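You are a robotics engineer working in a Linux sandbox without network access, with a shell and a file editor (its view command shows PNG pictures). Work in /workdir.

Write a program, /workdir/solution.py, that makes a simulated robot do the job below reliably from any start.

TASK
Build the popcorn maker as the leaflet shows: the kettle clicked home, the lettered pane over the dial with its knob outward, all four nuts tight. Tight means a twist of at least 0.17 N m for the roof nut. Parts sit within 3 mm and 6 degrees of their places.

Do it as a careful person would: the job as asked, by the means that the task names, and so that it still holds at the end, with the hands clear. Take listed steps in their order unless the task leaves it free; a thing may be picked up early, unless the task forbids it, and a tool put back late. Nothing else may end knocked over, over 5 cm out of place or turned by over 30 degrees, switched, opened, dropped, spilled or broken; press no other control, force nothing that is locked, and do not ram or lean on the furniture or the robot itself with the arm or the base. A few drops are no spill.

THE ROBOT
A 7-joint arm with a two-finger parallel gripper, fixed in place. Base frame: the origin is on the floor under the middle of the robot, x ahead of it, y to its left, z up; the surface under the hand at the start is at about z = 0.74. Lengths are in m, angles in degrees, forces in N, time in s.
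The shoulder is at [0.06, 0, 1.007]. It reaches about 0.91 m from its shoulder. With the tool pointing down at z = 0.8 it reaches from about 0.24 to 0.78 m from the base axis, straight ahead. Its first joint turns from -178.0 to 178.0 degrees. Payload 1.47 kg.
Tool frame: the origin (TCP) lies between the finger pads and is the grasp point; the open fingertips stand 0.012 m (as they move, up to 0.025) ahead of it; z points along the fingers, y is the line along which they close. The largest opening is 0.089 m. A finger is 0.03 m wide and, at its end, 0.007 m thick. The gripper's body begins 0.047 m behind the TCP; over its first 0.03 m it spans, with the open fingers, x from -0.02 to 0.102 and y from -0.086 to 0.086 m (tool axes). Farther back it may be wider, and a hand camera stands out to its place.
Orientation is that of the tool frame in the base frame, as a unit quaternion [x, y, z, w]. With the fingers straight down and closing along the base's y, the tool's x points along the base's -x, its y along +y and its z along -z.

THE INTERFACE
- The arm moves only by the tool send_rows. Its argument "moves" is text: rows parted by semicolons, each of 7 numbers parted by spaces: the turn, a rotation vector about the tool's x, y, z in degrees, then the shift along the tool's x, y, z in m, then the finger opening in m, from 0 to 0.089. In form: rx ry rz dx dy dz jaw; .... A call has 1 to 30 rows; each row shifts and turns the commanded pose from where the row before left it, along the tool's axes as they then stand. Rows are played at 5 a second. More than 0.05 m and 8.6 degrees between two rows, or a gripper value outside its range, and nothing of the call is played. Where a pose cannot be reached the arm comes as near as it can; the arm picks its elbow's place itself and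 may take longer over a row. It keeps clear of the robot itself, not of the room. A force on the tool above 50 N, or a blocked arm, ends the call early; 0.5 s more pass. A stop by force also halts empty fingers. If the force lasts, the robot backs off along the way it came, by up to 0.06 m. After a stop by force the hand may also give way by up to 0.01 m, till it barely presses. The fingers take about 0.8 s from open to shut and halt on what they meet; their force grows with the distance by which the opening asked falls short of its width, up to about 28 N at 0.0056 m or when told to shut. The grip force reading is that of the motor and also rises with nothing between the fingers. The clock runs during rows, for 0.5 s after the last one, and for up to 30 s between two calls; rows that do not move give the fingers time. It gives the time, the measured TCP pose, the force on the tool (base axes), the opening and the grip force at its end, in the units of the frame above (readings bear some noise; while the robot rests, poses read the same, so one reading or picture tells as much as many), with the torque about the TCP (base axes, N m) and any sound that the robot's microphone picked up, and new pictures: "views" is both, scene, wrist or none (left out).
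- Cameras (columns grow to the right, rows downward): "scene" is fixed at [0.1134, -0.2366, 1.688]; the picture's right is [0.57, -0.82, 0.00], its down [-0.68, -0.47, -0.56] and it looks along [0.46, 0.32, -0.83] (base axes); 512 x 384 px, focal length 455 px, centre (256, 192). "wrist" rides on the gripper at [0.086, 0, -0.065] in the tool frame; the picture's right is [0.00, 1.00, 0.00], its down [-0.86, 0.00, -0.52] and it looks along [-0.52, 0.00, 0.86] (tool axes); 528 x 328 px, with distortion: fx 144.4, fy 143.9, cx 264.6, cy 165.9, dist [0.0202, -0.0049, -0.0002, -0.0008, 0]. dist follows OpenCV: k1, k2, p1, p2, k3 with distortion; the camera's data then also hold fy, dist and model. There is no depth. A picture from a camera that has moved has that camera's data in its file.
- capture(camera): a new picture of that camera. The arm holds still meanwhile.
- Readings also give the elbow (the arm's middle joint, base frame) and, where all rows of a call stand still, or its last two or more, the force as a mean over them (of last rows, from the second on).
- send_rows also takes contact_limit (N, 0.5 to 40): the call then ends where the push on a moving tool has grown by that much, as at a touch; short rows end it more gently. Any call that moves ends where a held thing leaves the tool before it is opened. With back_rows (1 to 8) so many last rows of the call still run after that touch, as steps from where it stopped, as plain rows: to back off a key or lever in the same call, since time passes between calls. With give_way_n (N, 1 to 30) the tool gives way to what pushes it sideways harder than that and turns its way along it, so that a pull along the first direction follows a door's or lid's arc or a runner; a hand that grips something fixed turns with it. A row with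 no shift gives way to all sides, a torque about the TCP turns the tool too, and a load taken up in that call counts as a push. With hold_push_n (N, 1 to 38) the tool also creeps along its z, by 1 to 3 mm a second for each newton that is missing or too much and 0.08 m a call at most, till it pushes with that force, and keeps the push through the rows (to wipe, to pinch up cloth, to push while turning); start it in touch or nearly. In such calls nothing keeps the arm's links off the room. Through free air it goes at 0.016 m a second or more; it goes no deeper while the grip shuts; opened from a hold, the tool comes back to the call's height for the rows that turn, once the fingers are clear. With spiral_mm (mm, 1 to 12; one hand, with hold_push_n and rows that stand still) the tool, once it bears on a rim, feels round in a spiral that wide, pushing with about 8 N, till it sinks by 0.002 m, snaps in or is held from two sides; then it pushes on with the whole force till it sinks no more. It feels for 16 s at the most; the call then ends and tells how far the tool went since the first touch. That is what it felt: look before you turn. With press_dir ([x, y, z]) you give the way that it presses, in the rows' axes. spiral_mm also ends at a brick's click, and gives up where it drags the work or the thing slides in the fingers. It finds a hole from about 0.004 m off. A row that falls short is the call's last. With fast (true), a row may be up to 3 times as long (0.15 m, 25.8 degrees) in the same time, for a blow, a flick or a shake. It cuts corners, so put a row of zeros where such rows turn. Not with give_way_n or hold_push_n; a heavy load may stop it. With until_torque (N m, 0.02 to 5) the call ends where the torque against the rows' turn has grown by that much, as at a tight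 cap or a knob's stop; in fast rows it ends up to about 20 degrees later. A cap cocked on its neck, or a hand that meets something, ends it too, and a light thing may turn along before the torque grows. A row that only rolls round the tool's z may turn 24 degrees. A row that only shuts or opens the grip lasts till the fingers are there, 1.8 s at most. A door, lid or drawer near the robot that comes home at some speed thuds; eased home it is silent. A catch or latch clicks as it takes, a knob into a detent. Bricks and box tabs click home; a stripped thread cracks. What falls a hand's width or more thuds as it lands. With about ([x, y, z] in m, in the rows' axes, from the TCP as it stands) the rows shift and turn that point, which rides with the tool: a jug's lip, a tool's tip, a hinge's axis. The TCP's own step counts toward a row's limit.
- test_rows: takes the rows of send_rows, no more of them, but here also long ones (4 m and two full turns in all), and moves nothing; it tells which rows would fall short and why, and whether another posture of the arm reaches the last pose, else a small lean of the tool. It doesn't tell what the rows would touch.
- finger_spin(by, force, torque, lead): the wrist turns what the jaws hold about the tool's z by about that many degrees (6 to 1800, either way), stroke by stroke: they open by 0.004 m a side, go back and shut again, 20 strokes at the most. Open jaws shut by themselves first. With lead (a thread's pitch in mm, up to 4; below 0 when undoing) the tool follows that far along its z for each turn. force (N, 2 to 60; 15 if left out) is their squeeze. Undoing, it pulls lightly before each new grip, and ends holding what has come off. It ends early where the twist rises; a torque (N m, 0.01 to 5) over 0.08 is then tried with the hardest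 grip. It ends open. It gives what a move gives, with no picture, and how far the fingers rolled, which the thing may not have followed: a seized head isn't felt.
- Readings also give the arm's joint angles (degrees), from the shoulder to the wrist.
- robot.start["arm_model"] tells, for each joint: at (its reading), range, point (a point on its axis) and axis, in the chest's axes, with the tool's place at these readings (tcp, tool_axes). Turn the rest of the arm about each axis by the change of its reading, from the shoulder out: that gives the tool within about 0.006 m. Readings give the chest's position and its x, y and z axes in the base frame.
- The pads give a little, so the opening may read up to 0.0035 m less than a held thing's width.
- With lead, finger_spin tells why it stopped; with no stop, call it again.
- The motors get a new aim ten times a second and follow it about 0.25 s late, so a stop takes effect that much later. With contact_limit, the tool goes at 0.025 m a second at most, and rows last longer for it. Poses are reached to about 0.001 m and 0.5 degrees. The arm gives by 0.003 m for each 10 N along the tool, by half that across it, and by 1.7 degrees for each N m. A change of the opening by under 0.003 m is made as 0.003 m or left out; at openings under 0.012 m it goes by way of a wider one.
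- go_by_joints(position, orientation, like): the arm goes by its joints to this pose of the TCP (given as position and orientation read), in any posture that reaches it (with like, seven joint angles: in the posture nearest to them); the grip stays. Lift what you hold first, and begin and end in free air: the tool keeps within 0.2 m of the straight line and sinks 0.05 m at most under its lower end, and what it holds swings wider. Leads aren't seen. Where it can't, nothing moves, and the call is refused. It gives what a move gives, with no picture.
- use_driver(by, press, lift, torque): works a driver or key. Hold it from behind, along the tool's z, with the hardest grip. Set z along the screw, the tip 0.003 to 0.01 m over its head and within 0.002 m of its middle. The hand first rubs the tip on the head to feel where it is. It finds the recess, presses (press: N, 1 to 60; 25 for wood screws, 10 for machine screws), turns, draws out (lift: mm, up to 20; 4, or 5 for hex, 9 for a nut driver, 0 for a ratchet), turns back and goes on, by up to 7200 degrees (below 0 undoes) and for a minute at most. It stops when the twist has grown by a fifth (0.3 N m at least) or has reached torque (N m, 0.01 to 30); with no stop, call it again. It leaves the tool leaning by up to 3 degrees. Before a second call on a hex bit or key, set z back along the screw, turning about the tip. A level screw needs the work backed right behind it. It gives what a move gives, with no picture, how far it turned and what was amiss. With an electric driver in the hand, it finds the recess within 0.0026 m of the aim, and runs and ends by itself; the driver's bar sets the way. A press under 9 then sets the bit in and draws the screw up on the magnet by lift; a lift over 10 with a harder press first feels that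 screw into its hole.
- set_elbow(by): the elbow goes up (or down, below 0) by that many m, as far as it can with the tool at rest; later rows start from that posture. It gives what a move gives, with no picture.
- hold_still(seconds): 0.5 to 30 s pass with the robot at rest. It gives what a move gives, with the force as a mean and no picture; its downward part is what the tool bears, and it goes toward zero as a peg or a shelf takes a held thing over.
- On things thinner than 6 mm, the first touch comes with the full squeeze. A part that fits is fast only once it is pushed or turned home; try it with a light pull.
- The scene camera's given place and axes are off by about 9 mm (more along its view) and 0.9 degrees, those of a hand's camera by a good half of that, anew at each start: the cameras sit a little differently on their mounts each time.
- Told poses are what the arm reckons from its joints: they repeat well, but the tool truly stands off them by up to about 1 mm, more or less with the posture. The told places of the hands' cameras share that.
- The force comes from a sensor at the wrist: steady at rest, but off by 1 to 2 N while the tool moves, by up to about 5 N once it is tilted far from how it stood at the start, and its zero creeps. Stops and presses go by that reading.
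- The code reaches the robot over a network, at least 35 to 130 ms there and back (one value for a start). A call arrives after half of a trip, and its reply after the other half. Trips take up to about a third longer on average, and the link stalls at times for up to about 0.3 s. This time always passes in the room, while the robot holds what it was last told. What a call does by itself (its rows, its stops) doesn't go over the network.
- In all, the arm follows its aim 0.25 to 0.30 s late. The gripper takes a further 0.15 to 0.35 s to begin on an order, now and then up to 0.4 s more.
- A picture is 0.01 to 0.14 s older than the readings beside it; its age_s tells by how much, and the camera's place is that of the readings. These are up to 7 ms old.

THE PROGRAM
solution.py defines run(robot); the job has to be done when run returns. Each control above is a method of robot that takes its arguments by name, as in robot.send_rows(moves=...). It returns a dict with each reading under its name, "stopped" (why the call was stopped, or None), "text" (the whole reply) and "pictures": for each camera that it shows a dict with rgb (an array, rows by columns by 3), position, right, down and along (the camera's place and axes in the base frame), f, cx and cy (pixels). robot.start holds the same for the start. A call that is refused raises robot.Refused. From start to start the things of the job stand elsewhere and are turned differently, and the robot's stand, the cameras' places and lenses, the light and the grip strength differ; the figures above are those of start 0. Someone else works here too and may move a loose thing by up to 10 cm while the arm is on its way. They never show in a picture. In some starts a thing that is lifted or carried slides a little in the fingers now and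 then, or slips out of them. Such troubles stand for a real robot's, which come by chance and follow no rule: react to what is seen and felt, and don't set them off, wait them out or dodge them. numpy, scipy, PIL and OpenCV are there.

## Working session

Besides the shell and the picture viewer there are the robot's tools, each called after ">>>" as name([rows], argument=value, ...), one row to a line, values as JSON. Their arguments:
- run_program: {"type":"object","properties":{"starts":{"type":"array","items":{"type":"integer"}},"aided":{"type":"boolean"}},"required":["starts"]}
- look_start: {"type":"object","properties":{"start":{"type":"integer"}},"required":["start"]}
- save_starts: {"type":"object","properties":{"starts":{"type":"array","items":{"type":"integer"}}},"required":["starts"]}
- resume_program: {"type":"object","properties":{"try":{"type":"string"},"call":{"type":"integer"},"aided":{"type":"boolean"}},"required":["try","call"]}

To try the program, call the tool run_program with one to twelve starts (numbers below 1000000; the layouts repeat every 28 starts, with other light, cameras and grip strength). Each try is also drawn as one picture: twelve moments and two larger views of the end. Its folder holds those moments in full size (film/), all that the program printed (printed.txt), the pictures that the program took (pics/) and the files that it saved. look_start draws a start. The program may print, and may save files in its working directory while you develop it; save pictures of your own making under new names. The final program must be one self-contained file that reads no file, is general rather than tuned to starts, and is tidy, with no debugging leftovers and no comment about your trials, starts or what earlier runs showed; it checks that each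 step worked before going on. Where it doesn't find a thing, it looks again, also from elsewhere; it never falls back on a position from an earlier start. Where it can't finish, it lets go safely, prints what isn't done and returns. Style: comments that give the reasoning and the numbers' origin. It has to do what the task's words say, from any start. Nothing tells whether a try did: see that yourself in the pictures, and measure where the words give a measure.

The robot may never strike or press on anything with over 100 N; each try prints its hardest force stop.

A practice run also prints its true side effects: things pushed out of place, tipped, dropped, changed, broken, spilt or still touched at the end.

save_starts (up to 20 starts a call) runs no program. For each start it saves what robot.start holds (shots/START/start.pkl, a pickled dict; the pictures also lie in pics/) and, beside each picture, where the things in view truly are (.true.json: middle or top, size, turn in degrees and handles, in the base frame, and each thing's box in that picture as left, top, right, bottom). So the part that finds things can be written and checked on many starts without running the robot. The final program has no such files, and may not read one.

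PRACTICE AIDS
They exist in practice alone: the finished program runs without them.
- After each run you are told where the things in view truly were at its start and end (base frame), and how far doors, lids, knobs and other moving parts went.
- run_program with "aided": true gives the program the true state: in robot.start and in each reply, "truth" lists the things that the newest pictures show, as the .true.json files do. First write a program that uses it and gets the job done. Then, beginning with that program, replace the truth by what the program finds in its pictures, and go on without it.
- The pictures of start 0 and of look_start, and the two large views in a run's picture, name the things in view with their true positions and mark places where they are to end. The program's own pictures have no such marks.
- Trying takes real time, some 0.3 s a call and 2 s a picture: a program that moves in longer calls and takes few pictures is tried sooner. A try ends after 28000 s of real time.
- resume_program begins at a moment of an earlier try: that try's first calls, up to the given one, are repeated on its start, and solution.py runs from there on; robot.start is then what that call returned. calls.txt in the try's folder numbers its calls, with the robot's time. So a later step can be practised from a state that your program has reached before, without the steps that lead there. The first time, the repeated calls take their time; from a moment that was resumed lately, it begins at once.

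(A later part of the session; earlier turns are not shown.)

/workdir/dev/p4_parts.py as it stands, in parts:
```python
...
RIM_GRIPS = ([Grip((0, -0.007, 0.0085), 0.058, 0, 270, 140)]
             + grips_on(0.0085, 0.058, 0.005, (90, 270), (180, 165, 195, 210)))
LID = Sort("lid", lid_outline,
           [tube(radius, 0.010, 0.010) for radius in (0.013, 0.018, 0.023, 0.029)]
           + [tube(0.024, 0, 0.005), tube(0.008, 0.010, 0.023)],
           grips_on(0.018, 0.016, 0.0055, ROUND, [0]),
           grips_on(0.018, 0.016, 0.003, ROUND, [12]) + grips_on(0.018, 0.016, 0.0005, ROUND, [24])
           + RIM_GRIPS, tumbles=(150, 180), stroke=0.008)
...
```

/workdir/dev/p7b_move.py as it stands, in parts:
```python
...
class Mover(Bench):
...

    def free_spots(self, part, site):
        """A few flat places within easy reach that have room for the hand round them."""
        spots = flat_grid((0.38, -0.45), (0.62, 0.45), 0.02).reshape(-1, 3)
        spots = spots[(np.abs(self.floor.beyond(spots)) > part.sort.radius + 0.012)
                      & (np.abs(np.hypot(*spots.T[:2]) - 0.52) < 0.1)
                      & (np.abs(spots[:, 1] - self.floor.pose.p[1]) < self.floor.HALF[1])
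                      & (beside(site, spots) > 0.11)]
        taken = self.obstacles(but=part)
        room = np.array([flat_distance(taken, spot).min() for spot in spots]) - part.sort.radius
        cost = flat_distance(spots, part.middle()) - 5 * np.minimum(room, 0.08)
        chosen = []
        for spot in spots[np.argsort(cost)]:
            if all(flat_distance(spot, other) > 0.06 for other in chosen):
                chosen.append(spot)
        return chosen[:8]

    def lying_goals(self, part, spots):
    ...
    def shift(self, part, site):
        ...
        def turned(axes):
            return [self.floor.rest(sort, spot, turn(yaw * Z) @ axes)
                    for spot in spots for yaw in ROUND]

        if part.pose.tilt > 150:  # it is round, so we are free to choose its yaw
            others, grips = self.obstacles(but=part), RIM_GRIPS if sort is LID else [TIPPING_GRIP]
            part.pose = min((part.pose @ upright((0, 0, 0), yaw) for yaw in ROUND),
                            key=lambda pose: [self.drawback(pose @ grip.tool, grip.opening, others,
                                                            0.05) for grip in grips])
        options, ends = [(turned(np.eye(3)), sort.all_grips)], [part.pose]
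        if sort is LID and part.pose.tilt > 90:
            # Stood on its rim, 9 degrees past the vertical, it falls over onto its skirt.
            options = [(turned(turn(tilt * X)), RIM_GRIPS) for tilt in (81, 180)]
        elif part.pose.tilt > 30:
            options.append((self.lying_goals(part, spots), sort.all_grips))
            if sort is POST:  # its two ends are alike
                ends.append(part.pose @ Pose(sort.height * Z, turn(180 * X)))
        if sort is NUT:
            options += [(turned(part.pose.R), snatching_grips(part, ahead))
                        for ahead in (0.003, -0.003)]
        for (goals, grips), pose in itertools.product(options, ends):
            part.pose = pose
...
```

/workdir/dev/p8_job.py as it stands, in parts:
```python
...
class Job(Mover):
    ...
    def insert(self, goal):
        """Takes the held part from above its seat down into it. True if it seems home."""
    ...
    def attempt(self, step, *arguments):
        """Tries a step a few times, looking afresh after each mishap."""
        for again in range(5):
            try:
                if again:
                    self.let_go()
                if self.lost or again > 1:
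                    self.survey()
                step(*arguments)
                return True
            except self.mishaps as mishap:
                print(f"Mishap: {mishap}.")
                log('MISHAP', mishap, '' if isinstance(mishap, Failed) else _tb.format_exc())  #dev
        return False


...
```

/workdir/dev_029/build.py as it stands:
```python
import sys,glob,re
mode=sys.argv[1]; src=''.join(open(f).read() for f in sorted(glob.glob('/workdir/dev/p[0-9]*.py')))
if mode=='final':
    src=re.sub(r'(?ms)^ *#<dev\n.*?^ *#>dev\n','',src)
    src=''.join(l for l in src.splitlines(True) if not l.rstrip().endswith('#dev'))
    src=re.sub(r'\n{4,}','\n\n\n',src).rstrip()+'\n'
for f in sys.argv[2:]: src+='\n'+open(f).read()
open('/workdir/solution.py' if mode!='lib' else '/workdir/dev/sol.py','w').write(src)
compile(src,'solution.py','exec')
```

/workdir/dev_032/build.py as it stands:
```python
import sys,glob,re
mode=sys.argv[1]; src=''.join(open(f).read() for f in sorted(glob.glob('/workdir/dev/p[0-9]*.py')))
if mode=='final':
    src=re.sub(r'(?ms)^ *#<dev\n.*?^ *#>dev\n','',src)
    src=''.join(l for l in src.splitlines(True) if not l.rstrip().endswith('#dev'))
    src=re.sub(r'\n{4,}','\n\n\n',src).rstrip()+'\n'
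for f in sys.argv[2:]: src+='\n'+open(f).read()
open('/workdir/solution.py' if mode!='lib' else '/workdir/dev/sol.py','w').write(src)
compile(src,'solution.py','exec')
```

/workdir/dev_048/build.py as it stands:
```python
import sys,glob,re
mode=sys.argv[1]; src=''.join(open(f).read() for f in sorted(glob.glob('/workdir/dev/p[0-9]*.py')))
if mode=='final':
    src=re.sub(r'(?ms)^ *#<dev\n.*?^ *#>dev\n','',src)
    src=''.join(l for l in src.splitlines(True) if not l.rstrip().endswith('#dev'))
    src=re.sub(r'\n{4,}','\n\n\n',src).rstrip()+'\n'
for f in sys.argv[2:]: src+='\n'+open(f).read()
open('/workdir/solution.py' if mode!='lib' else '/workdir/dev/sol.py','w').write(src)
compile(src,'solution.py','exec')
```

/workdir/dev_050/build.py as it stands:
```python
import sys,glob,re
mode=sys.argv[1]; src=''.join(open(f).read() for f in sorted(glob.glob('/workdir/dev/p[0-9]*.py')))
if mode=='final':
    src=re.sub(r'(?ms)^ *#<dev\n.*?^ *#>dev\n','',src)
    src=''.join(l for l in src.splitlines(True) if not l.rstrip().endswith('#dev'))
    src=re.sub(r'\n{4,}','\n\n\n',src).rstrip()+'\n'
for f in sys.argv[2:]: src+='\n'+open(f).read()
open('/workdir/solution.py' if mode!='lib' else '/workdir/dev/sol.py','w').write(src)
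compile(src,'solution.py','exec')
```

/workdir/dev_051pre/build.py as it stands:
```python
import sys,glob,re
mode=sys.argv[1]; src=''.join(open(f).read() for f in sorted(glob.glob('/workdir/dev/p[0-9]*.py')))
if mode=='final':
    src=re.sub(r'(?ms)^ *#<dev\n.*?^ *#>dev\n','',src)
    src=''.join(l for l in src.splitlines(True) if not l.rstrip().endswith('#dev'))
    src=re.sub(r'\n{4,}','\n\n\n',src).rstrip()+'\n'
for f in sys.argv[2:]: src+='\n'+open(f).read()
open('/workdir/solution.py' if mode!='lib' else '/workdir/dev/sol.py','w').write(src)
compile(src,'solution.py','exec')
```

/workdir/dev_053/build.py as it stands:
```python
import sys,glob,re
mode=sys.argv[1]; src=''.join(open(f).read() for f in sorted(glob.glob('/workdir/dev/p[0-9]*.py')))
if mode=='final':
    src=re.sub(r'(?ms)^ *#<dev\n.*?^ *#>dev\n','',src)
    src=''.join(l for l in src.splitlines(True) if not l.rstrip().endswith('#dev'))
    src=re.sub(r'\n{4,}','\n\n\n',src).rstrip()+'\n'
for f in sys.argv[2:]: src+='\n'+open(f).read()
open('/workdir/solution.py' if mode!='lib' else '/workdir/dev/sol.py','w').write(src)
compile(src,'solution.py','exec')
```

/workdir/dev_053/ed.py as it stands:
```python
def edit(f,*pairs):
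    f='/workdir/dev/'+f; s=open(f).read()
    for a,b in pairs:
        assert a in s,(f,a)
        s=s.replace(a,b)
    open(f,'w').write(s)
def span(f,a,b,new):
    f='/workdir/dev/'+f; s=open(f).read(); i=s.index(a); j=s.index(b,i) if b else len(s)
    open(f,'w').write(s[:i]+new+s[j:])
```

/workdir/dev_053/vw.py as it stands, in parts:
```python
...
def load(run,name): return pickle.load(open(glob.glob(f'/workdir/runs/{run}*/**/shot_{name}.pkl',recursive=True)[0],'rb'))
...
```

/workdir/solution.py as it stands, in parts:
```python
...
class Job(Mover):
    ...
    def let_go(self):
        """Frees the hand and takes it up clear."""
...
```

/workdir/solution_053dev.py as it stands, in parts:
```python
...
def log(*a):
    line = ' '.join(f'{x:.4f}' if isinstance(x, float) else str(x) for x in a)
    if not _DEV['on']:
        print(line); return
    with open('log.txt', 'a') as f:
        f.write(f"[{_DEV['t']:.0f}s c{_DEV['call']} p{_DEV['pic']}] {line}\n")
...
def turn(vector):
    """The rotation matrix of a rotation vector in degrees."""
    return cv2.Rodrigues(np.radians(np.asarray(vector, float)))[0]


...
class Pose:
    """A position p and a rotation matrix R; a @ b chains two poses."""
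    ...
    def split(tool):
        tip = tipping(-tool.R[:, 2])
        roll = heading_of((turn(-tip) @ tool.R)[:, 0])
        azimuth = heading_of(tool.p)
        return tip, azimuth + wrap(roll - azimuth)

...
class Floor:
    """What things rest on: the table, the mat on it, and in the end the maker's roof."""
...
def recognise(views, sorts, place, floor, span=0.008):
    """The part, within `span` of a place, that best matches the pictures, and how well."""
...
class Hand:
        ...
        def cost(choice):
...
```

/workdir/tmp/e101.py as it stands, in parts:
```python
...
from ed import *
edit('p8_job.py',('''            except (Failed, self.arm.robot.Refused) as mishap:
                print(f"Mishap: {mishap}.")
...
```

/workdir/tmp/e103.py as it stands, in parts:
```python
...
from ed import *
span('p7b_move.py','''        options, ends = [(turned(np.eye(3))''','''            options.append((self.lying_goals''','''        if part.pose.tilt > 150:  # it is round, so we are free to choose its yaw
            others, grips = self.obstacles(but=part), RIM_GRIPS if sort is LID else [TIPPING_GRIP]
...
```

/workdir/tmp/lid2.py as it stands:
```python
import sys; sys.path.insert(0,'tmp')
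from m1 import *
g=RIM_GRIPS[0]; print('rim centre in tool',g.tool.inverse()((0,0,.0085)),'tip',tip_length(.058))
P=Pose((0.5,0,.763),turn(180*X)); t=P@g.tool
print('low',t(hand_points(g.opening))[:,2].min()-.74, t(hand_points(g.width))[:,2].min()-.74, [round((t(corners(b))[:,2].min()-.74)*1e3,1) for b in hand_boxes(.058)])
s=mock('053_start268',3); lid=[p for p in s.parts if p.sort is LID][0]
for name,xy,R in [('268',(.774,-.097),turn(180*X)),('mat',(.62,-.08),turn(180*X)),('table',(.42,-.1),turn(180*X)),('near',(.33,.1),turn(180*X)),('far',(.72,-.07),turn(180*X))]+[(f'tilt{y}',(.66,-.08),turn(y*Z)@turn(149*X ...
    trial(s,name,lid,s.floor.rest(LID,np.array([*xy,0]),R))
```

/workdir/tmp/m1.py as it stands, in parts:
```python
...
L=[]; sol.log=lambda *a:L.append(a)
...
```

```bash
cd /workdir && cat > tmp/e104.py <<'EOF'
import sys; sys.path.insert(0,'dev')
from ed import *
edit('p7b_move.py',('''    def free_spots(self, part, site):
''','''    def free_spots(self, part, site, count=8):
'''),('''        return chosen[:8]
''','''        return chosen[:count]
'''),('''        for spot in spots[np.argsort(cost)]:
''','''        for spot in spots[room > 0][np.argsort(cost[room > 0])]:
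'''),('''            # Stood on its rim, 9 degrees past the vertical, it falls over onto its skirt.
            options = [(turned(turn(tilt * X)), RIM_GRIPS) for tilt in (81, 180)]
''','''            # Stood on its rim, 9 degrees past the vertical, it falls over onto its skirt. Only
            # at few spots can the hand lean so far.
            spots = self.free_spots(part, site, 25)
            options = [(turned(turn(tilt * X)), RIM_GRIPS) for tilt in (81, 180)]
'''))
edit('p8_job.py',('for again in range(5):','for again in range(6):'))
EOF
python3 tmp/e104.py; python3 dev/build.py lib; python3 tmp/lid2.py
cat > tmp/lid4.py <<'EOF'
import sys; sys.path.insert(0,'tmp')
from m1 import *
import json,re
# regression: every recorded close look at a lid
for d in sorted(glob.glob('runs/0[345]*_start*')):
    try: meta=[json.loads(l) for l in open(d+'/pics.txt')]; txt=open(d+'/log.txt').read(); ck=pickle.load(open(sorted(glob.glob(d+'/ck_*'))[0],'rb'))
    except Exception: continue
    if 'floor' not in ck or meta[0]['tag']!='survey': continue
    fl=Floor.__new__(Floor); fl.pose=Pose(*ck['floor'])
    for m in re.finditer(r'p(\d+)\] inspect lid <(\S+) (\S+) (\S+) yaw \S+ tilt (\S+)> (\S+)',txt):
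        n=int(m[1])
        try: vs=load('/workdir/'+d,[n-2,n-1,n])
        except Exception as e: continue
        if len(vs)<3: continue
        L.clear(); sc,p=recognise(vs,[LID],np.array([float(m[2]),float(m[3]),.76]),fl)
        r=L[-1][1]
        print(d[5:],n,'was',m[5],m[6][:4],'now',round(p.pose.tilt),round(sc,2),'| up',max([x[1] for x in r if x[2]<90],default=None),'down',max([x[1] for x in r if x[2]>90],default=None))
EOF
python3 tmp/lid4.py
```

```text
rim centre in tool [0.0054 0.     0.0167] tip 0.02123475382979799
low 0.0020958190874326155 0.0020958190874326155 [np.float64(53.3), np.float64(66.0), np.float64(114.8), np.float64(2.1), np.float64(40.0), np.float64(108.9), np.float64(4.9), np.float64(16.6), np.float64(24.1), np.float64(39.5), np.float64(57.5), np.float64(4.9), np.float64(16.6), np.float64(24.1), np.float64(39.5), np.float64(57.5)]
268 pick 1.1s [('lid', <0.7740 -0.0970 0.7630 yaw 15.0 tilt 180.0>, inf, None), ('lid', <0.7740 -0.0970 0.7630 yaw 15.0 tilt 180.0>, np.float64(2.23), (<0.7729 -0.0929 0.7702 yaw -75.0 tilt 165.0>, <0.3958 0.4300 0.7702 yaw 0.0 tilt 165.0>))]
mat pick 0.8s [('lid', <0.6200 -0.0800 0.7710 yaw -75.0 tilt 180.0>, np.float64(12.16), (<0.6136 -0.0817 0.7788 yaw -165.0 tilt 140.0>, <0.3826 0.4400 0.7723 yaw -30.0 tilt 121.0>))]
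table pick 0.5s [('lid', <0.4200 -0.1000 0.7630 yaw 15.0 tilt 180.0>, np.float64(6.62), (<0.4217 -0.1064 0.7708 yaw -75.0 tilt 140.0>, <0.3826 0.4400 0.7723 yaw -30.0 tilt 121.0>))]
near pick 0.5s [('lid', <0.3300 0.1000 0.7630 yaw 135.0 tilt 180.0>, np.float64(6.7), (<0.3347 0.1047 0.7708 yaw 45.0 tilt 140.0>, <0.3626 0.4400 0.7723 yaw -30.0 tilt 121.0>))]
far pick 0.6s [('lid', <0.7200 -0.0700 0.7710 yaw -60.0 tilt 180.0>, np.float64(8.37), (<0.7142 -0.0733 0.7788 yaw -150.0 tilt 140.0>, <0.3826 0.4400 0.7723 yaw -30.0 tilt 121.0>))]
tilt0 pick 0.5s [('lid', <0.6600 -0.0741 0.7718 yaw 0.0 tilt 149.0>, inf, None), ('lid', <0.6600 -0.0741 0.7718 yaw 0.0 tilt 149.0>, np.float64(2.65), (<0.6600 -0.0782 0.7808 yaw 90.0 tilt 179.0>, <0.3919 0.4300 0.7686 yaw -0.0 tilt 150.0>))]
tilt60 pick 0.4s [('lid', <0.6549 -0.0770 0.7718 yaw 60.0 tilt 149.0>, np.float64(5.33), (<0.6563 -0.0779 0.7819 yaw -30.0 tilt 171.0>, <0.3826 0.4400 0.7723 yaw -30.0 tilt 121.0>))]
tilt120 pick 0.4s [('lid', <0.6549 -0.0830 0.7718 yaw 120.0 tilt 149.0>, np.float64(5.33), (<0.6563 -0.0821 0.7819 yaw 30.0 tilt 171.0>, <0.3826 0.4400 0.7723 yaw -30.0 tilt 121.0>))]
tilt180 pick 0.3s [('lid', <0.6600 -0.0859 0.7718 yaw 180.0 tilt 149.0>, np.float64(6.38), (<0.6600 -0.0842 0.7819 yaw 90.0 tilt 171.0>, <0.3826 0.4400 0.7723 yaw -30.0 tilt 121.0>))]
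tilt240 pick 0.8s [('lid', <0.6651 -0.0830 0.7718 yaw -120.0 tilt 149.0>, inf, None), ('lid', <0.6651 -0.0830 0.7718 yaw -120.0 tilt 149.0>, np.float64(1.99), (<0.6616 -0.0809 0.7808 yaw -30.0 tilt 179.0>, <0.3919 0.4300 0.7686 yaw -0.0 tilt 150.0>))]
tilt300 pick 0.4s [('lid', <0.6651 -0.0770 0.7718 yaw -60.0 tilt 149.0>, np.float64(7.62), (<0.6637 -0.0779 0.7819 yaw -150.0 tilt 171.0>, <0.3826 0.4400 0.7723 yaw -30.0 tilt 121.0>))]
032_start224 49 was 0.0 0.77 now 0 0.77 | up 0.77 down 0.4
032_start225 46 was 0.0 0.83 now 0 0.83 | up 0.83 down 0.36
032_start226 46 was 0.0 0.80 now 0 0.78 | up 0.78 down 0.4
032_start227 58 was 0.0 0.88 now 0 0.88 | up 0.88 down 0.46
032_start228 46 was 0.0 0.87 now 0 0.87 | up 0.87 down 0.39
032_start229 55 was 0.0 0.92 now 0 0.92 | up 0.92 down 0.51
032_start230 61 was 0.0 0.88 now 0 0.88 | up 0.88 down 0.42
032_start231 62 was 0.0 0.84 now 0 0.84 | up 0.84 down 0.47
032_start232 52 was 0.0 0.89 now 0 0.89 | up 0.89 down 0.42
032_start233 55 was 0.0 0.94 now 0 0.94 | up 0.94 down 0.47
032_start234 49 was 0.0 0.87 now 0 0.87 | up 0.87 down 0.44
032_start235 52 was 0.0 0.93 now 0 0.93 | up 0.93 down 0.55
049_start237 60 was 0.0 0.92 now 0 0.92 | up 0.92 down 0.47
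049_start238 101 was 0.0 0.89 now 0 0.89 | up 0.89 down 0.45
049_start239 59 was 0.0 0.01 now 180 0.03 | up 0.01 down 0.03
049_start239 70 was 0.0 0.85 now 0 0.85 | up 0.85 down 0.4
049_start240 62 was 11.3 0.78 now 11 0.78 | up 0.78 down 0.4
049_start240 73 was 0.0 0.80 now 0 0.8 | up 0.8 down 0.35
049_start240 79 was 0.0 0.79 now 0 0.79 | up 0.79 down 0.31
049_start241 83 was 0.0 0.85 now 0 0.85 | up 0.85 down 0.38
049_start242 40 was 0.0 0.84 now 0 0.84 | up 0.84 down 0.36
049_start243 89 was 0.0 0.78 now 0 0.78 | up 0.78 down 0.41
049_start244 201 was 0.0 0.87 now 0 0.87 | up 0.87 down 0.42
049_start245 52 was 0.0 0.92 now 0 0.92 | up 0.92 down 0.5
049_start245 57 was 0.0 0.10 now 143 0.32 | up 0.11 down 0.32
049_start245 68 was 0.0 0.89 now 0 0.89 | up 0.89 down 0.5
049_start247 54 was 0.0 0.92 now 0 0.92 | up 0.92 down 0.5
050_start248 59 was 0.0 0.90 now 0 0.9 | up 0.9 down 0.45
050_start249 49 was 0.0 0.83 now 0 0.83 | up 0.83 down 0.42
050_start250 61 was 0.0 0.89 now 0 0.89 | up 0.89 down 0.4
050_start251 49 was 0.0 0.77 now 0 0.77 | up 0.77 down 0.41
050_start252 49 was 0.0 0.81 now 0 0.81 | up 0.81 down 0.42
050_start254 46 was 0.0 0.84 now 0 0.84 | up 0.84 down 0.37
050_start255 58 was 0.0 0.89 now 0 0.89 | up 0.89 down 0.44
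050_start256 46 was 0.0 0.80 now 0 0.79 | up 0.79 down 0.43
050_start257 55 was 0.0 0.93 now 0 0.93 | up 0.93 down 0.54
050_start258 58 was 0.0 0.88 now 0 0.88 | up 0.88 down 0.41
050_start259 80 was 1.5 0.83 now 2 0.83 | up 0.83 down 0.37
050_start259 86 was 0.0 0.57 now 0 0.57 | up 0.57 down 0.21
053_start260 52 was 0.0 0.02 now 150 0.07 | up 0.04 down 0.07
053_start260 63 was 0.0 0.86 now 0 0.86 | up 0.86 down 0.38
053_start261 67 was 0.0 0.88 now 0 0.87 | up 0.87 down 0.52
053_start262 49 was 0.0 0.85 now 0 0.85 | up 0.85 down 0.41
053_start263 79 was 0.0 0.93 now 0 0.93 | up 0.93 down 0.57
053_start264 55 was 0.0 0.86 now 0 0.86 | up 0.86 down 0.45
053_start265 52 was 0.0 0.83 now 0 0.83 | up 0.83 down 0.47
053_start266 43 was 0.0 0.94 now 0 0.94 | up 0.94 down 0.5
053_start267 43 was 0.0 0.86 now 0 0.86 | up 0.86 down 0.42
053_start268 46 was 11.6 0.70 now 12 0.7 | up 0.7 down 0.36
053_start268 57 was 4.7 0.60 now 5 0.6 | up 0.6 down 0.35
053_start268 62 was 9.9 0.22 now 180 0.55 | up 0.4 down 0.55
053_start268 73 was 0.0 0.38 now 180 0.52 | up 0.38 down 0.52
053_start268 92 was 0.0 0.40 now 180 0.54 | up 0.4 down 0.54
053_start268 103 was 0.0 0.37 now 180 0.52 | up 0.37 down 0.52
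053_start268 130 was 6.0 0.37 now 180 0.52 | up 0.37 down 0.52
053_start269 47 was 0.0 0.79 now 0 0.79 | up 0.79 down 0.35
053_start270 48 was 0.0 0.92 now 0 0.92 | up 0.92 down 0.49
053_start271 61 was 0.0 0.81 now 0 0.81 | up 0.81 down 0.35
```

```bash
cd /workdir && cat dev/stage6.py; ls runs/053_start268/ck*; sed -n 211,216p runs/053_start268/calls.txt | cut -c1-150
```

```text
CASES = {449: ('049_start236', 1, 236, []), 887: ('050_start256', 9, 502, [(PANE, (.386, -.259)), (PANE, (.619, -.073))]),
         882: ('050_start258', 11, 509, [(HATCH, (.6, -.316))]), 804: ('050_start250', 9, 479, [])}
def run(robot):
    try:
        job = Job(robot); s = job; t = s.arm.reply['time']; name, k, call, drops = CASES[min(CASES, key=lambda c: abs(c - t))]
        d = _pk.load(open(_gl.glob(f'/workdir/runs/{name}/ck_{k:02d}_*')[0], 'rb'))
        s.arm.correct_heights(d['sag']); s.mount, _DEV['call'], s.leaflet, s.surveys, s.drawn = d['mount'], call, d['leaflet'], d['surveys'], 1
        s.lost = False; s.floor = Floor.__new__(Floor); s.floor.pose = Pose(*d['floor']); s.pegs = s.floor.pose(PEGS)
        s.parts = [Part(_SORTS[n], Pose(*p)) for n, p, _, _ in d['parts']]
        for part, (_, _, built, rack) in zip(s.parts, d['parts']):
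            part.built = built; part.certainty = 1.0
            if rack is not None: part.rack = s.parts[rack]
        s.base = s.parts[0]; left = [(_SORTS[n], [Pose(*x) for x in v]) for n, v in d['left']]
        log('case', name, t, s.arm.tool, s.arm.aim)
        for sort, xy in drops:
            if any(p.astray() and flat_distance(p.middle(), np.array([*xy, 0])) < 0.05 for p in s.parts): continue
            p = max((p for p in s.parts if p.sort is sort and p.rack and not p.built), key=lambda p: p.pose.p[0])
            p.pose, p.rack, p.certainty = upright((*xy, MAT)), None, 0.0
        fetch = job.fetch
        def once(sort, vacant):
            job.n = getattr(job, 'n', 0) + 1
            if job.n > 2: raise Exception('enough')
            return fetch(sort, vacant)
        job.fetch = once
        print(job.attempt(job.build_in, *left[0])); job.let_go()
    except Exception: log(_tb.format_exc()); print(_tb.format_exc()[-200:])
runs/053_start268/ck_00_c63.pkl
runs/053_start268/ck_01_c92.pkl
runs/053_start268/ck_02_c127.pkl
runs/053_start268/ck_03_c157.pkl
211 408.8 s send_rows
212 411.1 s send_rows
213 412.8 s send_rows
214 414.9 s send_rows
215 415.7 s send_rows
216 417.6 s send_rows
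```

```bash
cd /workdir && python3 - <<'EOF'
s=open('dev/stage6.py').read()
s=s.replace(s[:s.index('def run')],"CASES = {411: ('053_start268', 3, 212, [])}\n")
s=s.replace("s.lost = False;","s.lost = True;").replace("        fetch = job.fetch\n","        job.let_go()\n        fetch = job.fetch\n")
open('dev/stage7.py','w').write(s)
EOF
python3 dev/build.py dev dev/stage7.py; tail -5 solution.py
```

```text
            if job.n > 2: raise Exception('enough')
            return fetch(sort, vacant)
        job.fetch = once
        print(job.attempt(job.build_in, *left[0])); job.let_go()
    except Exception: log(_tb.format_exc()); print(_tb.format_exc()[-200:])
```

>>> resume_program(try="053_start268", call=212)

```text
start 268: the program ran to its end; ended at 1076 s after 302 calls; force stops 0; side effects: none; picture: runs/054_start268/film.png
truly, at the start (base frame, m): popcorn maker base middle [0.664, 0.09, 0.839], turned -90.0 degrees; popcorn catcher middle [0.613, 0.268, 0.76], turned -14.0 degrees; kernel stirrer middle [0.453, 0.227, 0.756], turned 160.0 degrees; kettle lid middle [0.781, -0.232, 0.756], turned 8.0 degrees; corner post middle [0.523, 0.475, 0.81], turned -90.0 degrees; corner post middle [0.523, 0.405, 0.81], turned -90.0 degrees; corner post middle [0.523, 0.335, 0.81], turned -90.0 degrees; corner post middle [0.523, 0.265, 0.81], turned -90.0 degrees; side pane middle [0.726, -0.23, 0.807], turned -90.0 degrees; side pane middle [0.661, -0.23, 0.807], turned -90.0 degrees; side pane middle [0.596, -0.23, 0.807], turned -90.0 degrees; hatch pane middle [0.525, -0.23, 0.807], turned -90.0 degrees; popcorn maker roof middle [0.667, 0.452, 0.767], turned -12.0 degrees; popping kettle middle [0.714, -0.115, 0.772], turned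 -119.0 degrees; roof nut middle [0.418, 0.119, 0.749], turned -168.0 degrees; roof nut middle [0.463, 0.273, 0.749], turned 163.0 degrees
truly, at the end (base frame, m): popcorn maker base middle [0.623, 0.083, 0.839], turned -90.0 degrees; popcorn catcher middle [0.627, 0.083, 0.81], turned 0.0 degrees; kettle lid middle [0.627, 0.083, 0.88], turned 57.0 degrees; corner post middle [0.421, 0.45, 0.802], turned -75.0 degrees; corner post middle [0.523, 0.405, 0.81], turned -90.0 degrees; corner post middle [0.523, 0.335, 0.81], turned -90.0 degrees; corner post middle [0.523, 0.265, 0.81], turned -90.0 degrees; side pane middle [0.725, -0.23, 0.807], turned -90.0 degrees; side pane middle [0.66, -0.23, 0.807], turned -90.0 degrees; side pane middle [0.595, -0.23, 0.807], turned -90.0 degrees; hatch pane middle [0.523, -0.23, 0.807], turned -90.0 degrees; popcorn maker roof middle [0.667, 0.452, 0.767], turned -12.0 degrees; popping kettle middle [0.627, 0.083, 0.85], turned -179.0 degrees; roof nut middle [0.418, 0.119, 0.749], turned -168.0 degrees; roof nut middle [0.463, 0.273, 0.749], turned 163.0 degrees; roof nut middle [0.34, -0.061, 0.749], turned 81.0 degrees
Mishap: no lid was found.
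True
```

```bash
cd /workdir; grep -v "cand\|found \(roof\|post\|rack\|nut\)\|rec \[('\(roo\|pos\|rac\|nut\|sti\)" runs/054_start268/log.txt | cut -c1-230
```

```text
[411s c0 p0]   sag 0.2700
[411s c212 p0] case 053_start268 411.1000 <0.7137 -0.1111 0.9992 yaw -11.0 tilt 173.2> <0.7137 -0.1111 0.9992 yaw -11.0 tilt 173.2>
[413s c213 p0]   grip 0.0080 -> 0.0080 0.1000 [ 0.3 -0.2  0. ]
[418s c216 p0] go_by_joints {'position': [0.46, 0.2, 1.04], 'orientation': [0.9961946980917454, 0.0, 0.08715574274765815, 0.0], 'like': [26.56505117707799, -10.0, 0.0, 120.0, 0.0, 63.22466038200762, 30.6109560038817]} <0.4591 0.20
[436s c232 p8]    rec [('lid', 0.43, 180, 0), ('lid', 0.41, 155, -32), ('lid', 0.36, 147, -15), ('lid', 0.37, 8, 0), ('lid', 0.35, 0, 0), ('lid', 0.33, 16, 0)]
[436s c232 p8]    rec [('lid', 0.2, 151, -57), ('lid', 0.19, 149, -42), ('lid', 0.16, 180, 0), ('lid', 0.15, 0, 0)]
[436s c232 p8]    rec [('lid', 0.14, 149, 74), ('lid', 0.13, 150, 179), ('lid', 0.14, 0, 0), ('lid', 0.12, 180, 0)]
[436s c232 p8]    rec [('lid', 0.15, 149, 71), ('lid', 0.15, 149, 59), ('lid', 0.12, 180, 0), ('lid', 0.11, 0, 0)]
[436s c232 p8] found lid <0.7770 -0.0962 0.7630 yaw 0.0 tilt 180.0> 0.4300
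[436s c232 p8]    pane <0.6663 -0.2283 0.7480 yaw 90.7 tilt 3.2> [0.0, 0.0] [0. 0.]
[436s c232 p8]    pane <0.5997 -0.2303 0.7480 yaw 90.4 tilt 1.8> [0.33, 0.0] [0. 0.]
[436s c232 p8]    pane <0.5334 -0.2276 0.7480 yaw 91.5 tilt 2.8> [0.0, 0.22] [0.27 0.  ]
[436s c232 p8]    pane <0.7322 -0.2284 0.7480 yaw 91.1 tilt 5.0> [0.0, 0.0] [0. 0.]
[436s c232 p8]   sag 0.2700
[481s c239 p11]    rec [('lid', 0.53, 180, 0), ('lid', 0.36, 0, 0), ('lid', 0.36, 2, 0), ('lid', 0.35, 151, -13), ('lid', 0.32, 149, 60), ('lid', 0.36, 4, 0)]
[481s c239 p11] inspect lid <0.7736 -0.0966 0.7630 yaw -0.0 tilt 180.0> 0.5300 [-3.4 -0.4  0. ]
[481s c239 p11] plan lid <0.7736 -0.0966 0.7630 yaw 15.0 tilt 180.0> inf None
[481s c239 p11] plan lid <0.7736 -0.0966 0.7630 yaw 15.0 tilt 180.0> 2.1700 (<0.7725 -0.0925 0.7702 yaw -75.0 tilt 165.0>, <0.5979 -0.1064 0.7782 yaw -60.0 tilt 165.0>)
[488s c241 p12]   pregrasp lid 0.6500 [-0.4  0.2  0. ]
[492s c244 p12]   settle 0 [-0.32  0.06  0.  ]
[494s c245 p12]   grip 0 -> 0.0576 28.0000 [-1.2  0.   2.6]
[500s c249 p14]   held lid like 0.7400 0.7900  d [-1.   1.5 -2.7] -11.8000 
[503s c251 p14]   rows 9 {'contact_limit': 3} off [ 0.2 -0.4 10.2] <0.5980 -0.1066 0.7806 yaw -60.2 tilt 165.0> gap 0.0576 F [ 0.  -0.2  0.2] | stopped in row 8: the force on the tool changed by as much as was asked; the commanded
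[504s c252 p14]   grip 0.0640 -> 0.0636 0.1000 [ 0.5 -0.1 -0.3]
[508s c254 p14]   elbow [36.0, 12.1, -46.0, 110.7, -3.8, 51.4, 53.6]
[512s c257 p14] go_by_joints {'position': [0.46, 0.2, 1.04], 'orientation': [0.9961946980917454, 0.0, 0.08715574274765815, 0.0], 'like': [26.56505117707799, -10.0, 0.0, 120.0, 0.0, 63.22466038200762, 30.6109560038817]} <0.4596 0.2
[523s c263 p17]    rec [('lid', 0.64, 180, 0), ('lid', 0.49, 151, 59), ('lid', 0.49, 151, 74), ('lid', 0.39, 0, 0)]
[523s c263 p17] inspect lid <0.6004 -0.1108 0.7710 yaw -0.0 tilt 180.0> 0.6400 [ 0.3 -0.4 -0.3]
[523s c263 p17] plan lid <0.6004 -0.1108 0.7710 yaw -135.0 tilt 180.0> 7.5900 (<0.5957 -0.1061 0.7788 yaw 135.0 tilt 140.0>, <0.3606 0.4152 0.7723 yaw -15.0 tilt 121.0>)
[534s c266 p18]   pregrasp lid 0.4700 [-1.3  1.1  0. ]
[539s c270 p18]   settle 1 [0.27 0.15 0.  ]
[541s c271 p18]   grip 0 -> 0.0580 27.6000 [ 0.6  0.3 -0.6]
[550s c276 p20]   held lid like 0.3800 0.6400 SLID d [-0.5  0.2  4.1] 8.6000 
[554s c278 p20]   rows 9 {'contact_limit': 3} off [ 1.6  0.1 15.9] <0.3622 0.4153 0.7771 yaw -15.2 tilt 129.5> gap 0.0580 F [ 0.1  0.2 -0.2] | stopped in row 5: the force on the tool changed by as much as was asked; the commanded 
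[555s c279 p20]   grip 0.0640 -> 0.0636 0.1000 [ 0.2  0.  -0.6]
[569s c287 p23]    rec [('lid', -0.0, 152, 90), ('lid', 0.01, 150, 76), ('lid', 0.01, 180, 0), ('lid', -0.0, 0, 0)]
[569s c287 p23] inspect lid <0.3732 0.4179 0.7630 yaw 0.0 tilt 180.0> 0.0100 [ -8.5   7.7 -23.2]
[574s c290 p23] go_by_joints {'position': [0.46, 0.2, 1.04], 'orientation': [0.9961946980917454, 0.0, 0.08715574274765815, 0.0], 'like': [26.56505117707799, -10.0, 0.0, 120.0, 0.0, 63.22466038200762, 30.6109560038817]} <0.4598 0.1
[592s c306 p31]    rec [('lid', 0.44, 180, 0), ('lid', 0.35, 151, -163), ('lid', 0.37, 151, 151), ('lid', 0.37, 0, 0)]
[592s c306 p31]    rec [('lid', 0.13, 152, -120), ('lid', 0.14, 148, -136), ('lid', 0.13, 0, 0), ('lid', 0.12, 180, 0)]
[592s c306 p31]    rec [('lid', 0.17, 180, 0), ('lid', 0.14, 150, -121), ('lid', 0.17, 151, 104), ('lid', 0.13, 0, 0)]
[592s c306 p31]    rec [('lid', 0.13, 149, 90), ('lid', 0.12, 146, 104), ('lid', 0.1, 180, 0), ('lid', 0.09, 0, 0)]
[592s c306 p31] found lid <0.4179 0.3945 0.7630 yaw 0.0 tilt 180.0> 0.4400
[592s c306 p31]    pane <0.6649 -0.2291 0.7480 yaw 90.5 tilt 1.7> [0.0, 0.0] [0. 0.]
[592s c306 p31]    pane <0.5984 -0.2329 0.7480 yaw 88.2 tilt 1.7> [0.16, 0.0] [0. 0.]
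[592s c306 p31]    pane <0.5334 -0.2330 0.7480 yaw 89.0 tilt 2.7> [0.0, 0.12] [0.15 0.  ]
[592s c306 p31]    pane <0.7323 -0.2288 0.7480 yaw 90.6 tilt 5.9> [0.0, 0.0] [0. 0.]
[592s c306 p31]   sag 0.2700
[637s c313 p34]    rec [('lid', 0.5, 180, 0), ('lid', 0.4, 152, -75), ('lid', 0.4, 152, -63), ('lid', 0.31, 0, 0)]
[637s c313 p34] inspect lid <0.4184 0.3965 0.7630 yaw 0.0 tilt 180.0> 0.5000 [0.5 2.1 0. ]
[637s c313 p34] plan lid <0.4184 0.3965 0.7630 yaw 0.0 tilt 180.0> 7.0700 (<0.4184 0.3899 0.7708 yaw -90.0 tilt 140.0>, <0.3606 0.4152 0.7723 yaw -15.0 tilt 121.0>)
[642s c315 p35]   pregrasp lid 0.4000 [0.  1.4 0. ]
[647s c318 p35]   settle 0 [0.22 0.3  0.  ]
[649s c319 p35]   grip 0 -> 0.0576 27.9000 [-0.7 -0.3  2.8]
[657s c323 p37]   held lid like 0.2900 0.6800 SLID d [-0.4  0.3  3.7] 9.4000 
[660s c325 p37]   rows 9 {'contact_limit': 3} off [ 0.6  0.1 12. ] <0.3613 0.4152 0.7737 yaw -15.5 tilt 130.5> gap 0.0576 F [ 0.6  0.4 -0.2] | stopped in row 7: the force on the tool changed by as much as was asked; the commanded 
[662s c326 p37]   grip 0.0640 -> 0.0644 0.1000 [ 0.5  0.1 -0.5]
[676s c334 p40]    rec [('lid', 0.03, 148, -105), ('lid', 0.01, 149, 150), ('lid', 0.02, 180, 0), ('lid', -0.01, 0, 0)]
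[676s c334 p40] inspect lid <0.3950 0.4015 0.7637 yaw -104.6 tilt 148.0> 0.0300 [  8.5  -7.2 -16.9]
[681s c337 p40] go_by_joints {'position': [0.46, 0.2, 1.04], 'orientation': [0.9961946980917454, 0.0, 0.08715574274765815, 0.0], 'like': [26.56505117707799, -10.0, 0.0, 120.0, 0.0, 63.22466038200762, 30.6109560038817]} <0.4597 0.1
[699s c353 p48]    rec [('lid', 0.46, 180, 0), ('lid', 0.41, 154, 179), ('lid', 0.42, 148, -149), ('lid', 0.33, 0, 0)]
[699s c353 p48]    rec [('lid', 0.13, 148, -105), ('lid', 0.14, 145, -122), ('lid', 0.12, 0, 0), ('lid', 0.11, 180, 0)]
[699s c353 p48]    rec [('lid', 0.15, 153, 59), ('lid', 0.15, 151, 103), ('lid', 0.13, 180, 0), ('lid', 0.12, 0, 0)]
[699s c353 p48]    rec [('lid', 0.19, 149, -74), ('lid', 0.2, 153, -59), ('lid', 0.16, 180, 0), ('lid', 0.14, 0, 0)]
[699s c353 p48] found lid <0.4145 0.3970 0.7630 yaw -0.0 tilt 180.0> 0.4600
[699s c353 p48]    pane <0.6661 -0.2292 0.7480 yaw 89.2 tilt 2.9> [0.0, 0.0] [0. 0.]
[699s c353 p48]    pane <0.5974 -0.2291 0.7480 yaw -88.9 tilt 1.5> [0.37, 0.0] [0. 0.]
[699s c353 p48]    pane <0.7332 -0.2271 0.7480 yaw 91.1 tilt 6.1> [0.0, 0.0] [0. 0.]
[699s c353 p48]    pane <0.5327 -0.2293 0.7480 yaw 90.5 tilt 1.5> [0.0, 0.22] [0.33 0.  ]
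[699s c353 p48]   sag 0.2700
[743s c360 p51]    rec [('lid', 0.57, 180, 0), ('lid', 0.46, 151, -102), ('lid', 0.44, 150, -76), ('lid', 0.32, 0, 0)]
[743s c360 p51] inspect lid <0.4121 0.3982 0.7630 yaw 0.0 tilt 180.0> 0.5700 [-2.5  1.2  0. ]
[743s c360 p51] plan lid <0.4121 0.3982 0.7630 yaw 0.0 tilt 180.0> 7.1000 (<0.4121 0.3915 0.7708 yaw -90.0 tilt 140.0>, <0.3606 0.4152 0.7723 yaw -15.0 tilt 121.0>)
[748s c362 p52]   pregrasp lid 0.5000 [0.4 0.9 0. ]
[754s c367 p52]   settle 2 [0.16 0.46 0.  ]
[756s c368 p52]   grip 0 -> 0.0576 27.0000 [ 0.  -0.1  0.2]
[764s c372 p54]   held lid like 0.3300 0.6400 SLID d [-1.3  0.4  4.2] 9.8000 
[767s c374 p54]   rows 9 {'contact_limit': 3} off [ 0.2 -0.1 13.2] <0.3606 0.4151 0.7752 yaw -15.5 tilt 130.6> gap 0.0576 F [ 0.2  0.  -0.2] | stopped in row 7: the force on the tool changed by as much as was asked; the commanded 
[769s c375 p54]   grip 0.0640 -> 0.0644 0.1000 [ 0.3 -0.1 -0.7]
[783s c383 p57]    rec [('lid', 0.05, 151, -105), ('lid', 0.05, 151, -91), ('lid', 0.04, 180, 0), ('lid', 0.06, 0, 0)]
[783s c383 p57] inspect lid <0.3893 0.4039 0.7400 yaw -0.0 tilt 0.0> 0.0600 [  9.2  -5.9 -20.6]
[788s c386 p57] go_by_joints {'position': [0.46, 0.2, 1.04], 'orientation': [0.9961946980917454, 0.0, 0.08715574274765815, 0.0], 'like': [26.56505117707799, -10.0, 0.0, 120.0, 0.0, 63.22466038200762, 30.6109560038817]} <0.4598 0.1
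[806s c402 p65]    rec [('lid', 0.53, 180, 0), ('lid', 0.48, 148, -106), ('lid', 0.47, 147, -117), ('lid', 0.36, 0, 0)]
[806s c402 p65]    rec [('lid', 0.18, 156, -72), ('lid', 0.17, 152, -59), ('lid', 0.17, 180, 0), ('lid', 0.14, 0, 0)]
[806s c402 p65]    rec [('lid', 0.14, 147, 75), ('lid', 0.14, 148, 87), ('lid', 0.13, 0, 0), ('lid', 0.11, 180, 0)]
[806s c402 p65]    rec [('lid', 0.16, 151, 74), ('lid', 0.16, 152, 60), ('lid', 0.15, 180, 0), ('lid', 0.12, 0, 0)]
[806s c402 p65] found lid <0.4125 0.4016 0.7630 yaw 0.0 tilt 180.0> 0.5300
[806s c402 p65]    pane <0.6670 -0.2316 0.7480 yaw 90.6 tilt 3.8> [0.0, 0.0] [0. 0.]
[806s c402 p65]    pane <0.5986 -0.2298 0.7480 yaw -89.0 tilt 1.7> [0.35, 0.0] [0. 0.]
[806s c402 p65]    pane <0.7299 -0.2262 0.7480 yaw 92.6 tilt 3.5> [0.0, 0.0] [0. 0.]
[806s c402 p65]    pane <0.5351 -0.2289 0.7480 yaw 90.6 tilt 3.7> [0.0, 0.25] [0.32 0.  ]
[806s c402 p65]   sag 0.2700
[850s c409 p68]    rec [('lid', 0.58, 180, 0), ('lid', 0.48, 151, -103), ('lid', 0.46, 152, -90), ('lid', 0.32, 0, 0)]
[850s c409 p68] inspect lid <0.4099 0.4029 0.7630 yaw 0.0 tilt 180.0> 0.5800 [-2.6  1.3  0. ]
[850s c409 p68] plan lid <0.4099 0.4029 0.7630 yaw 0.0 tilt 180.0> 7.1300 (<0.4099 0.3962 0.7708 yaw -90.0 tilt 140.0>, <0.3606 0.4152 0.7723 yaw -15.0 tilt 121.0>)
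[855s c411 p69]   pregrasp lid 0.5400 [-0.6 -1.7  0. ]
[861s c416 p69]   settle 2 [ 0.16 -0.05  0.  ]
[864s c417 p69]   grip 0 -> 0.0580 27.9000 [-0.2 -0.4  0. ]
[871s c421 p71]   held lid like 0.3300 0.5900 SLID d [-0.7  0.1 -0.2] 1.2000 
[874s c423 p71]   rows 9 {'contact_limit': 3} off [-0.3  0.9 11.6] <0.3597 0.4164 0.7744 yaw -14.5 tilt 122.2> gap 0.0576 F [ 0.4  0.1 -0.2] | stopped in row 7: the force on the tool changed by as much as was asked; the commanded 
[877s c424 p71]   grip 0.0640 -> 0.0636 0.1000 [ 0.4  0.  -0.6]
[891s c432 p74]    rec [('lid', 0.02, 150, 92), ('lid', -0.0, 149, 14), ('lid', 0.01, 0, 0), ('lid', 0.0, 180, 0)]
[891s c432 p74] inspect lid <0.3737 0.4176 0.7638 yaw 91.7 tilt 150.2> 0.0200 [ -0.2   7.2 -16.6]
[896s c435 p74] go_by_joints {'position': [0.46, 0.2, 1.04], 'orientation': [0.9961946980917454, 0.0, 0.08715574274765815, 0.0], 'like': [26.56505117707799, -10.0, 0.0, 120.0, 0.0, 63.22466038200762, 30.6109560038817]} <0.4604 0.1
[914s c451 p82]    rec [('lid', 0.59, 0, 0), ('lid', 0.37, 180, 0), ('lid', 0.3, 150, 163), ('lid', 0.3, 147, -105)]
[914s c451 p82]    rec [('lid', 0.15, 153, 75), ('lid', 0.14, 151, 90), ('lid', 0.15, 180, 0), ('lid', 0.12, 0, 0)]
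[914s c451 p82]    rec [('lid', 0.14, 150, -121), ('lid', 0.15, 144, -136), ('lid', 0.12, 0, 0), ('lid', 0.11, 180, 0)]
[914s c451 p82]    rec [('lid', 0.16, 152, -30), ('lid', 0.16, 151, 31), ('lid', 0.16, 180, 0), ('lid', 0.14, 0, 0), ('lid', 0.09, 5, 0), ('lid', 0.05, 14, 0)]
[914s c451 p82] found lid <0.3449 0.4202 0.7400 yaw -0.0 tilt 0.0> 0.5900
[914s c451 p82]    pane <0.6662 -0.2310 0.7480 yaw 90.2 tilt 2.4> [0.0, 0.0] [0. 0.]
[914s c451 p82]    pane <0.6003 -0.2335 0.7480 yaw 90.7 tilt 3.3> [0.24, 0.06] [0.01 0.13]
[914s c451 p82]    pane <0.5329 -0.2324 0.7480 yaw 89.9 tilt 2.2> [0.0, 0.12] [0.14 0.  ]
[914s c451 p82]    pane <0.7297 -0.2295 0.7480 yaw 88.8 tilt 2.6> [0.0, 0.0] [0. 0.]
[914s c451 p82]   sag 0.2700
[959s c458 p85]    rec [('lid', 0.02, 152, 75), ('lid', 0.02, 151, 90), ('lid', 0.03, 180, 0), ('lid', 0.02, 0, 0)]
[959s c458 p85] inspect lid <0.3416 0.4127 0.7630 yaw -0.0 tilt 180.0> 0.0300 [-3.3 -7.5  0. ]
[959s c458 p85] MISHAP no lid was found 
[960s c459 p85]   grip 0.0890 -> 0.0884 0.0000 [ 0.2 -0.1 -0.4]
[969s c464 p85] go_by_joints {'position': [0.46, 0.2, 1.04], 'orientation': [0.9961946980917454, 0.0, 0.08715574274765815, 0.0], 'like': [26.56505117707799, -10.0, 0.0, 120.0, 0.0, 63.22466038200762, 30.6109560038817]} <0.4598 0.2
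[987s c480 p93]    rec [('lid', 0.48, 0, 0), ('lid', 0.3, 180, 0), ('lid', 0.23, 149, 133), ('lid', 0.23, 149, 165)]
[987s c480 p93]    rec [('lid', 0.14, 147, -119), ('lid', 0.13, 149, -106), ('lid', 0.12, 0, 0), ('lid', 0.1, 180, 0)]
[987s c480 p93]    rec [('lid', 0.14, 150, 63), ('lid', 0.14, 151, 77), ('lid', 0.13, 180, 0), ('lid', 0.1, 0, 0)]
[987s c480 p93]    rec [('lid', 0.21, 149, -73), ('lid', 0.2, 150, -58), ('lid', 0.16, 180, 0), ('lid', 0.15, 0, 0)]
[987s c480 p93] found lid <0.2953 0.3574 0.7400 yaw -0.0 tilt 0.0> 0.4800
[987s c480 p93]    pane <0.6664 -0.2291 0.7480 yaw 89.5 tilt 3.0> [0.0, 0.0] [0. 0.]
[987s c480 p93]    pane <0.5992 -0.2290 0.7480 yaw 88.7 tilt 1.6> [0.23, 0.0] [0. 0.]
[987s c480 p93]    pane <0.7316 -0.2287 0.7480 yaw 89.0 tilt 3.2> [0.0, 0.0] [0. 0.]
[987s c480 p93]    pane <0.5329 -0.2291 0.7480 yaw 91.0 tilt 3.1> [0.0, 0.15] [0.17 0.  ]
[987s c480 p93]   sag 0.2700
[1032s c487 p96]    rec [('lid', 0.76, 0, 0), ('lid', 0.31, 180, 0), ('lid', 0.25, 152, 104), ('lid', 0.23, 150, 75)]
[1032s c487 p96] inspect lid <0.2954 0.3620 0.7400 yaw 0.0 tilt 0.0> 0.7600 [0.  4.6 0. ]
[1032s c487 p96] plan lid <0.2954 0.3620 0.7400 yaw 0.0 tilt 0.0> 1.0200 (<0.2954 0.3620 0.7775 yaw 60.0 tilt 180.0>, <0.6269 0.0841 0.9055 yaw 15.4 tilt 180.0>)
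[1038s c489 p97]   pregrasp lid 0.6200 [1.1 0.9 0. ]
[1043s c492 p97]   settle 0 [0.15 0.37 0.  ]
[1045s c493 p97]   grip 0 -> 0.0156 28.3000 [ 0.2  0.  -0.3]
[1051s c497 p99]   held lid like 0.5700 0.6300  d [ 0.3  0.  -1.7] 3.3000 
[1051s c497 p99]   base <0.6271 0.0837 0.7980 yaw -179.6 tilt 0.0> q 0.9800 [ 0.2 -0.4  0. ] -0.0100
[1056s c502 p99]   settle 2 [-0.01  0.39  0.  ]
[1058s c503 p99]   above 5.2000 side [0.6 0.5]
[1060s c504 p99]   rows 5 {'contact_limit': 5} off [0.1 1.  4.5] <0.6278 0.0847 0.9067 yaw 15.6 tilt 179.9> gap 0.0156 F [ 0.1 -0.2  0.2] | stopped in row 5: the force on the tool changed by as much as was asked; the commanded pos
[1060s c504 p99]   home 0.7000 side [0.4 0.8]
[1062s c505 p99]   grip 0.0220 -> 0.0216 0.0000 [ 0.2 -0.1 -0.4]
[1066s c508 p99]   grip 0 -> 0.0000 22.4000 [ 0.3  0.  -0.7]
[1070s c510 p99]   rows 9 {'contact_limit': 2} off [0.3 0.  4.5] <0.6287 0.0812 0.9148 yaw 15.6 tilt 179.6> gap 0.0000 F [-0.1 -0.4  0.3] | stopped in row 9: the force on the tool changed by as much as was asked; the commanded pos
[1070s c510 p99]   touch -0.5000
[1071s c511 p99]   sag 0.5100
[1072s c512 p99]   grip 0.0080 -> 0.0080 0.0000 [ 0.1 -0.2 -0.4]
```

View /workdir/runs/054_start268/film.png

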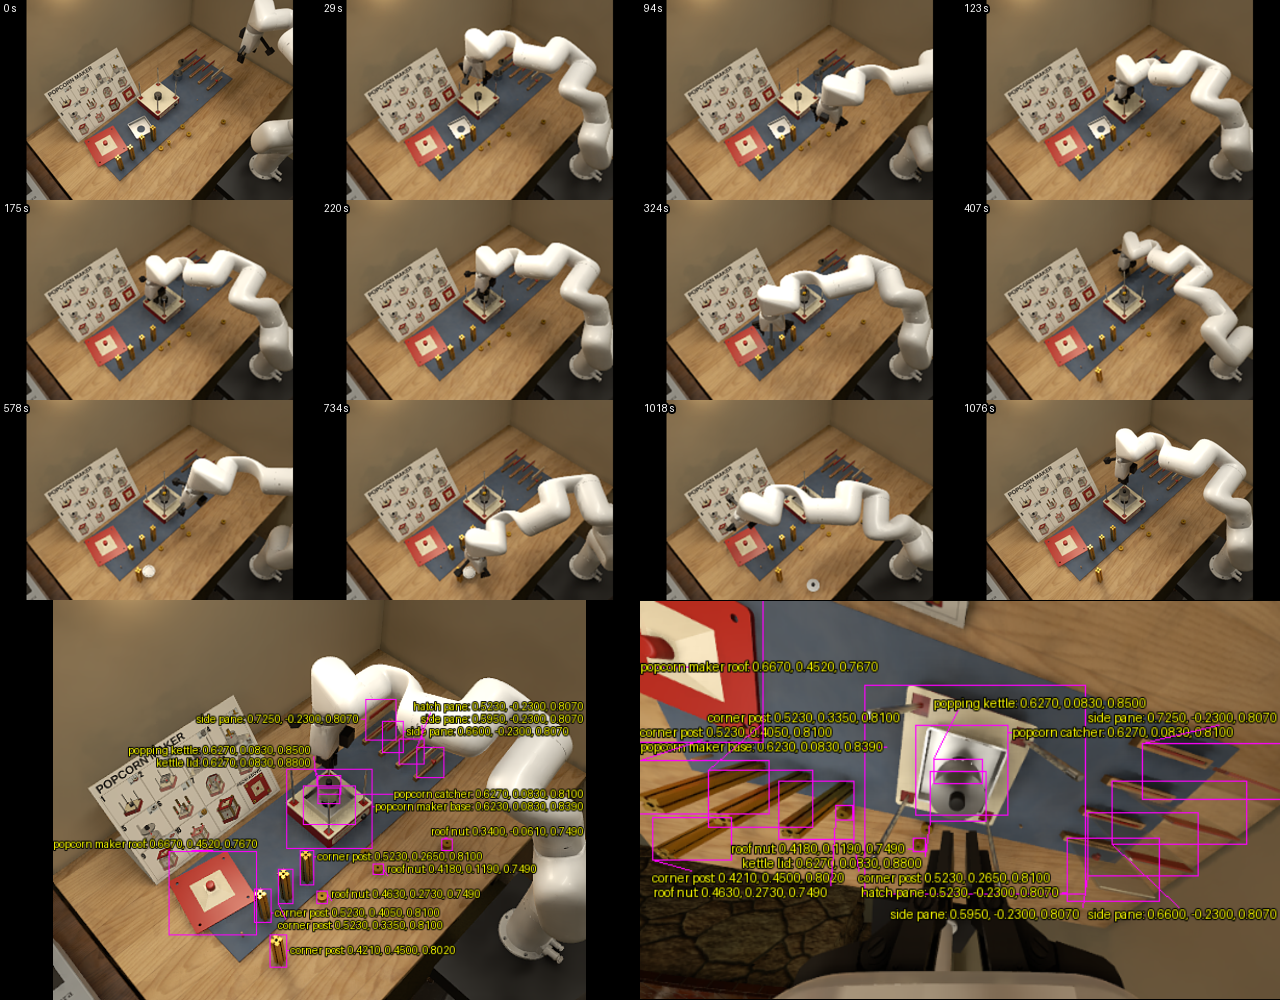

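```bash
cd /workdir && python3 dev/build.py lib && python3 - <<'EOF'
import glob,cv2,numpy as np
fs=sorted(glob.glob('runs/054_start268/pics/*wrist.png'),key=lambda f:int(f.split('/')[-1].split('_')[0]))
print(len(fs),fs[:2]); n=len(open('runs/054_start268/pics.txt').readlines()); print(n); fs=fs[-n:]
ims=[]
for k in (19,20,36,37,53,54,70,71):
    im=cv2.resize(cv2.imread(fs[k-1])[120:250,200:330],None,fx=2.5,fy=2.5,interpolation=cv2.INTER_CUBIC); cv2.putText(im,str(k),(3,14),0,.5,(0,255,0),1); ims.append(im)
cv2.imwrite('tmp/m.png',np.vstack([np.hstack(ims[0::2]),np.hstack(ims[1::2])]))
EOF
```

```text
99 ['runs/054_start268/pics/253_wrist.png', 'runs/054_start268/pics/255_wrist.png']
99
```

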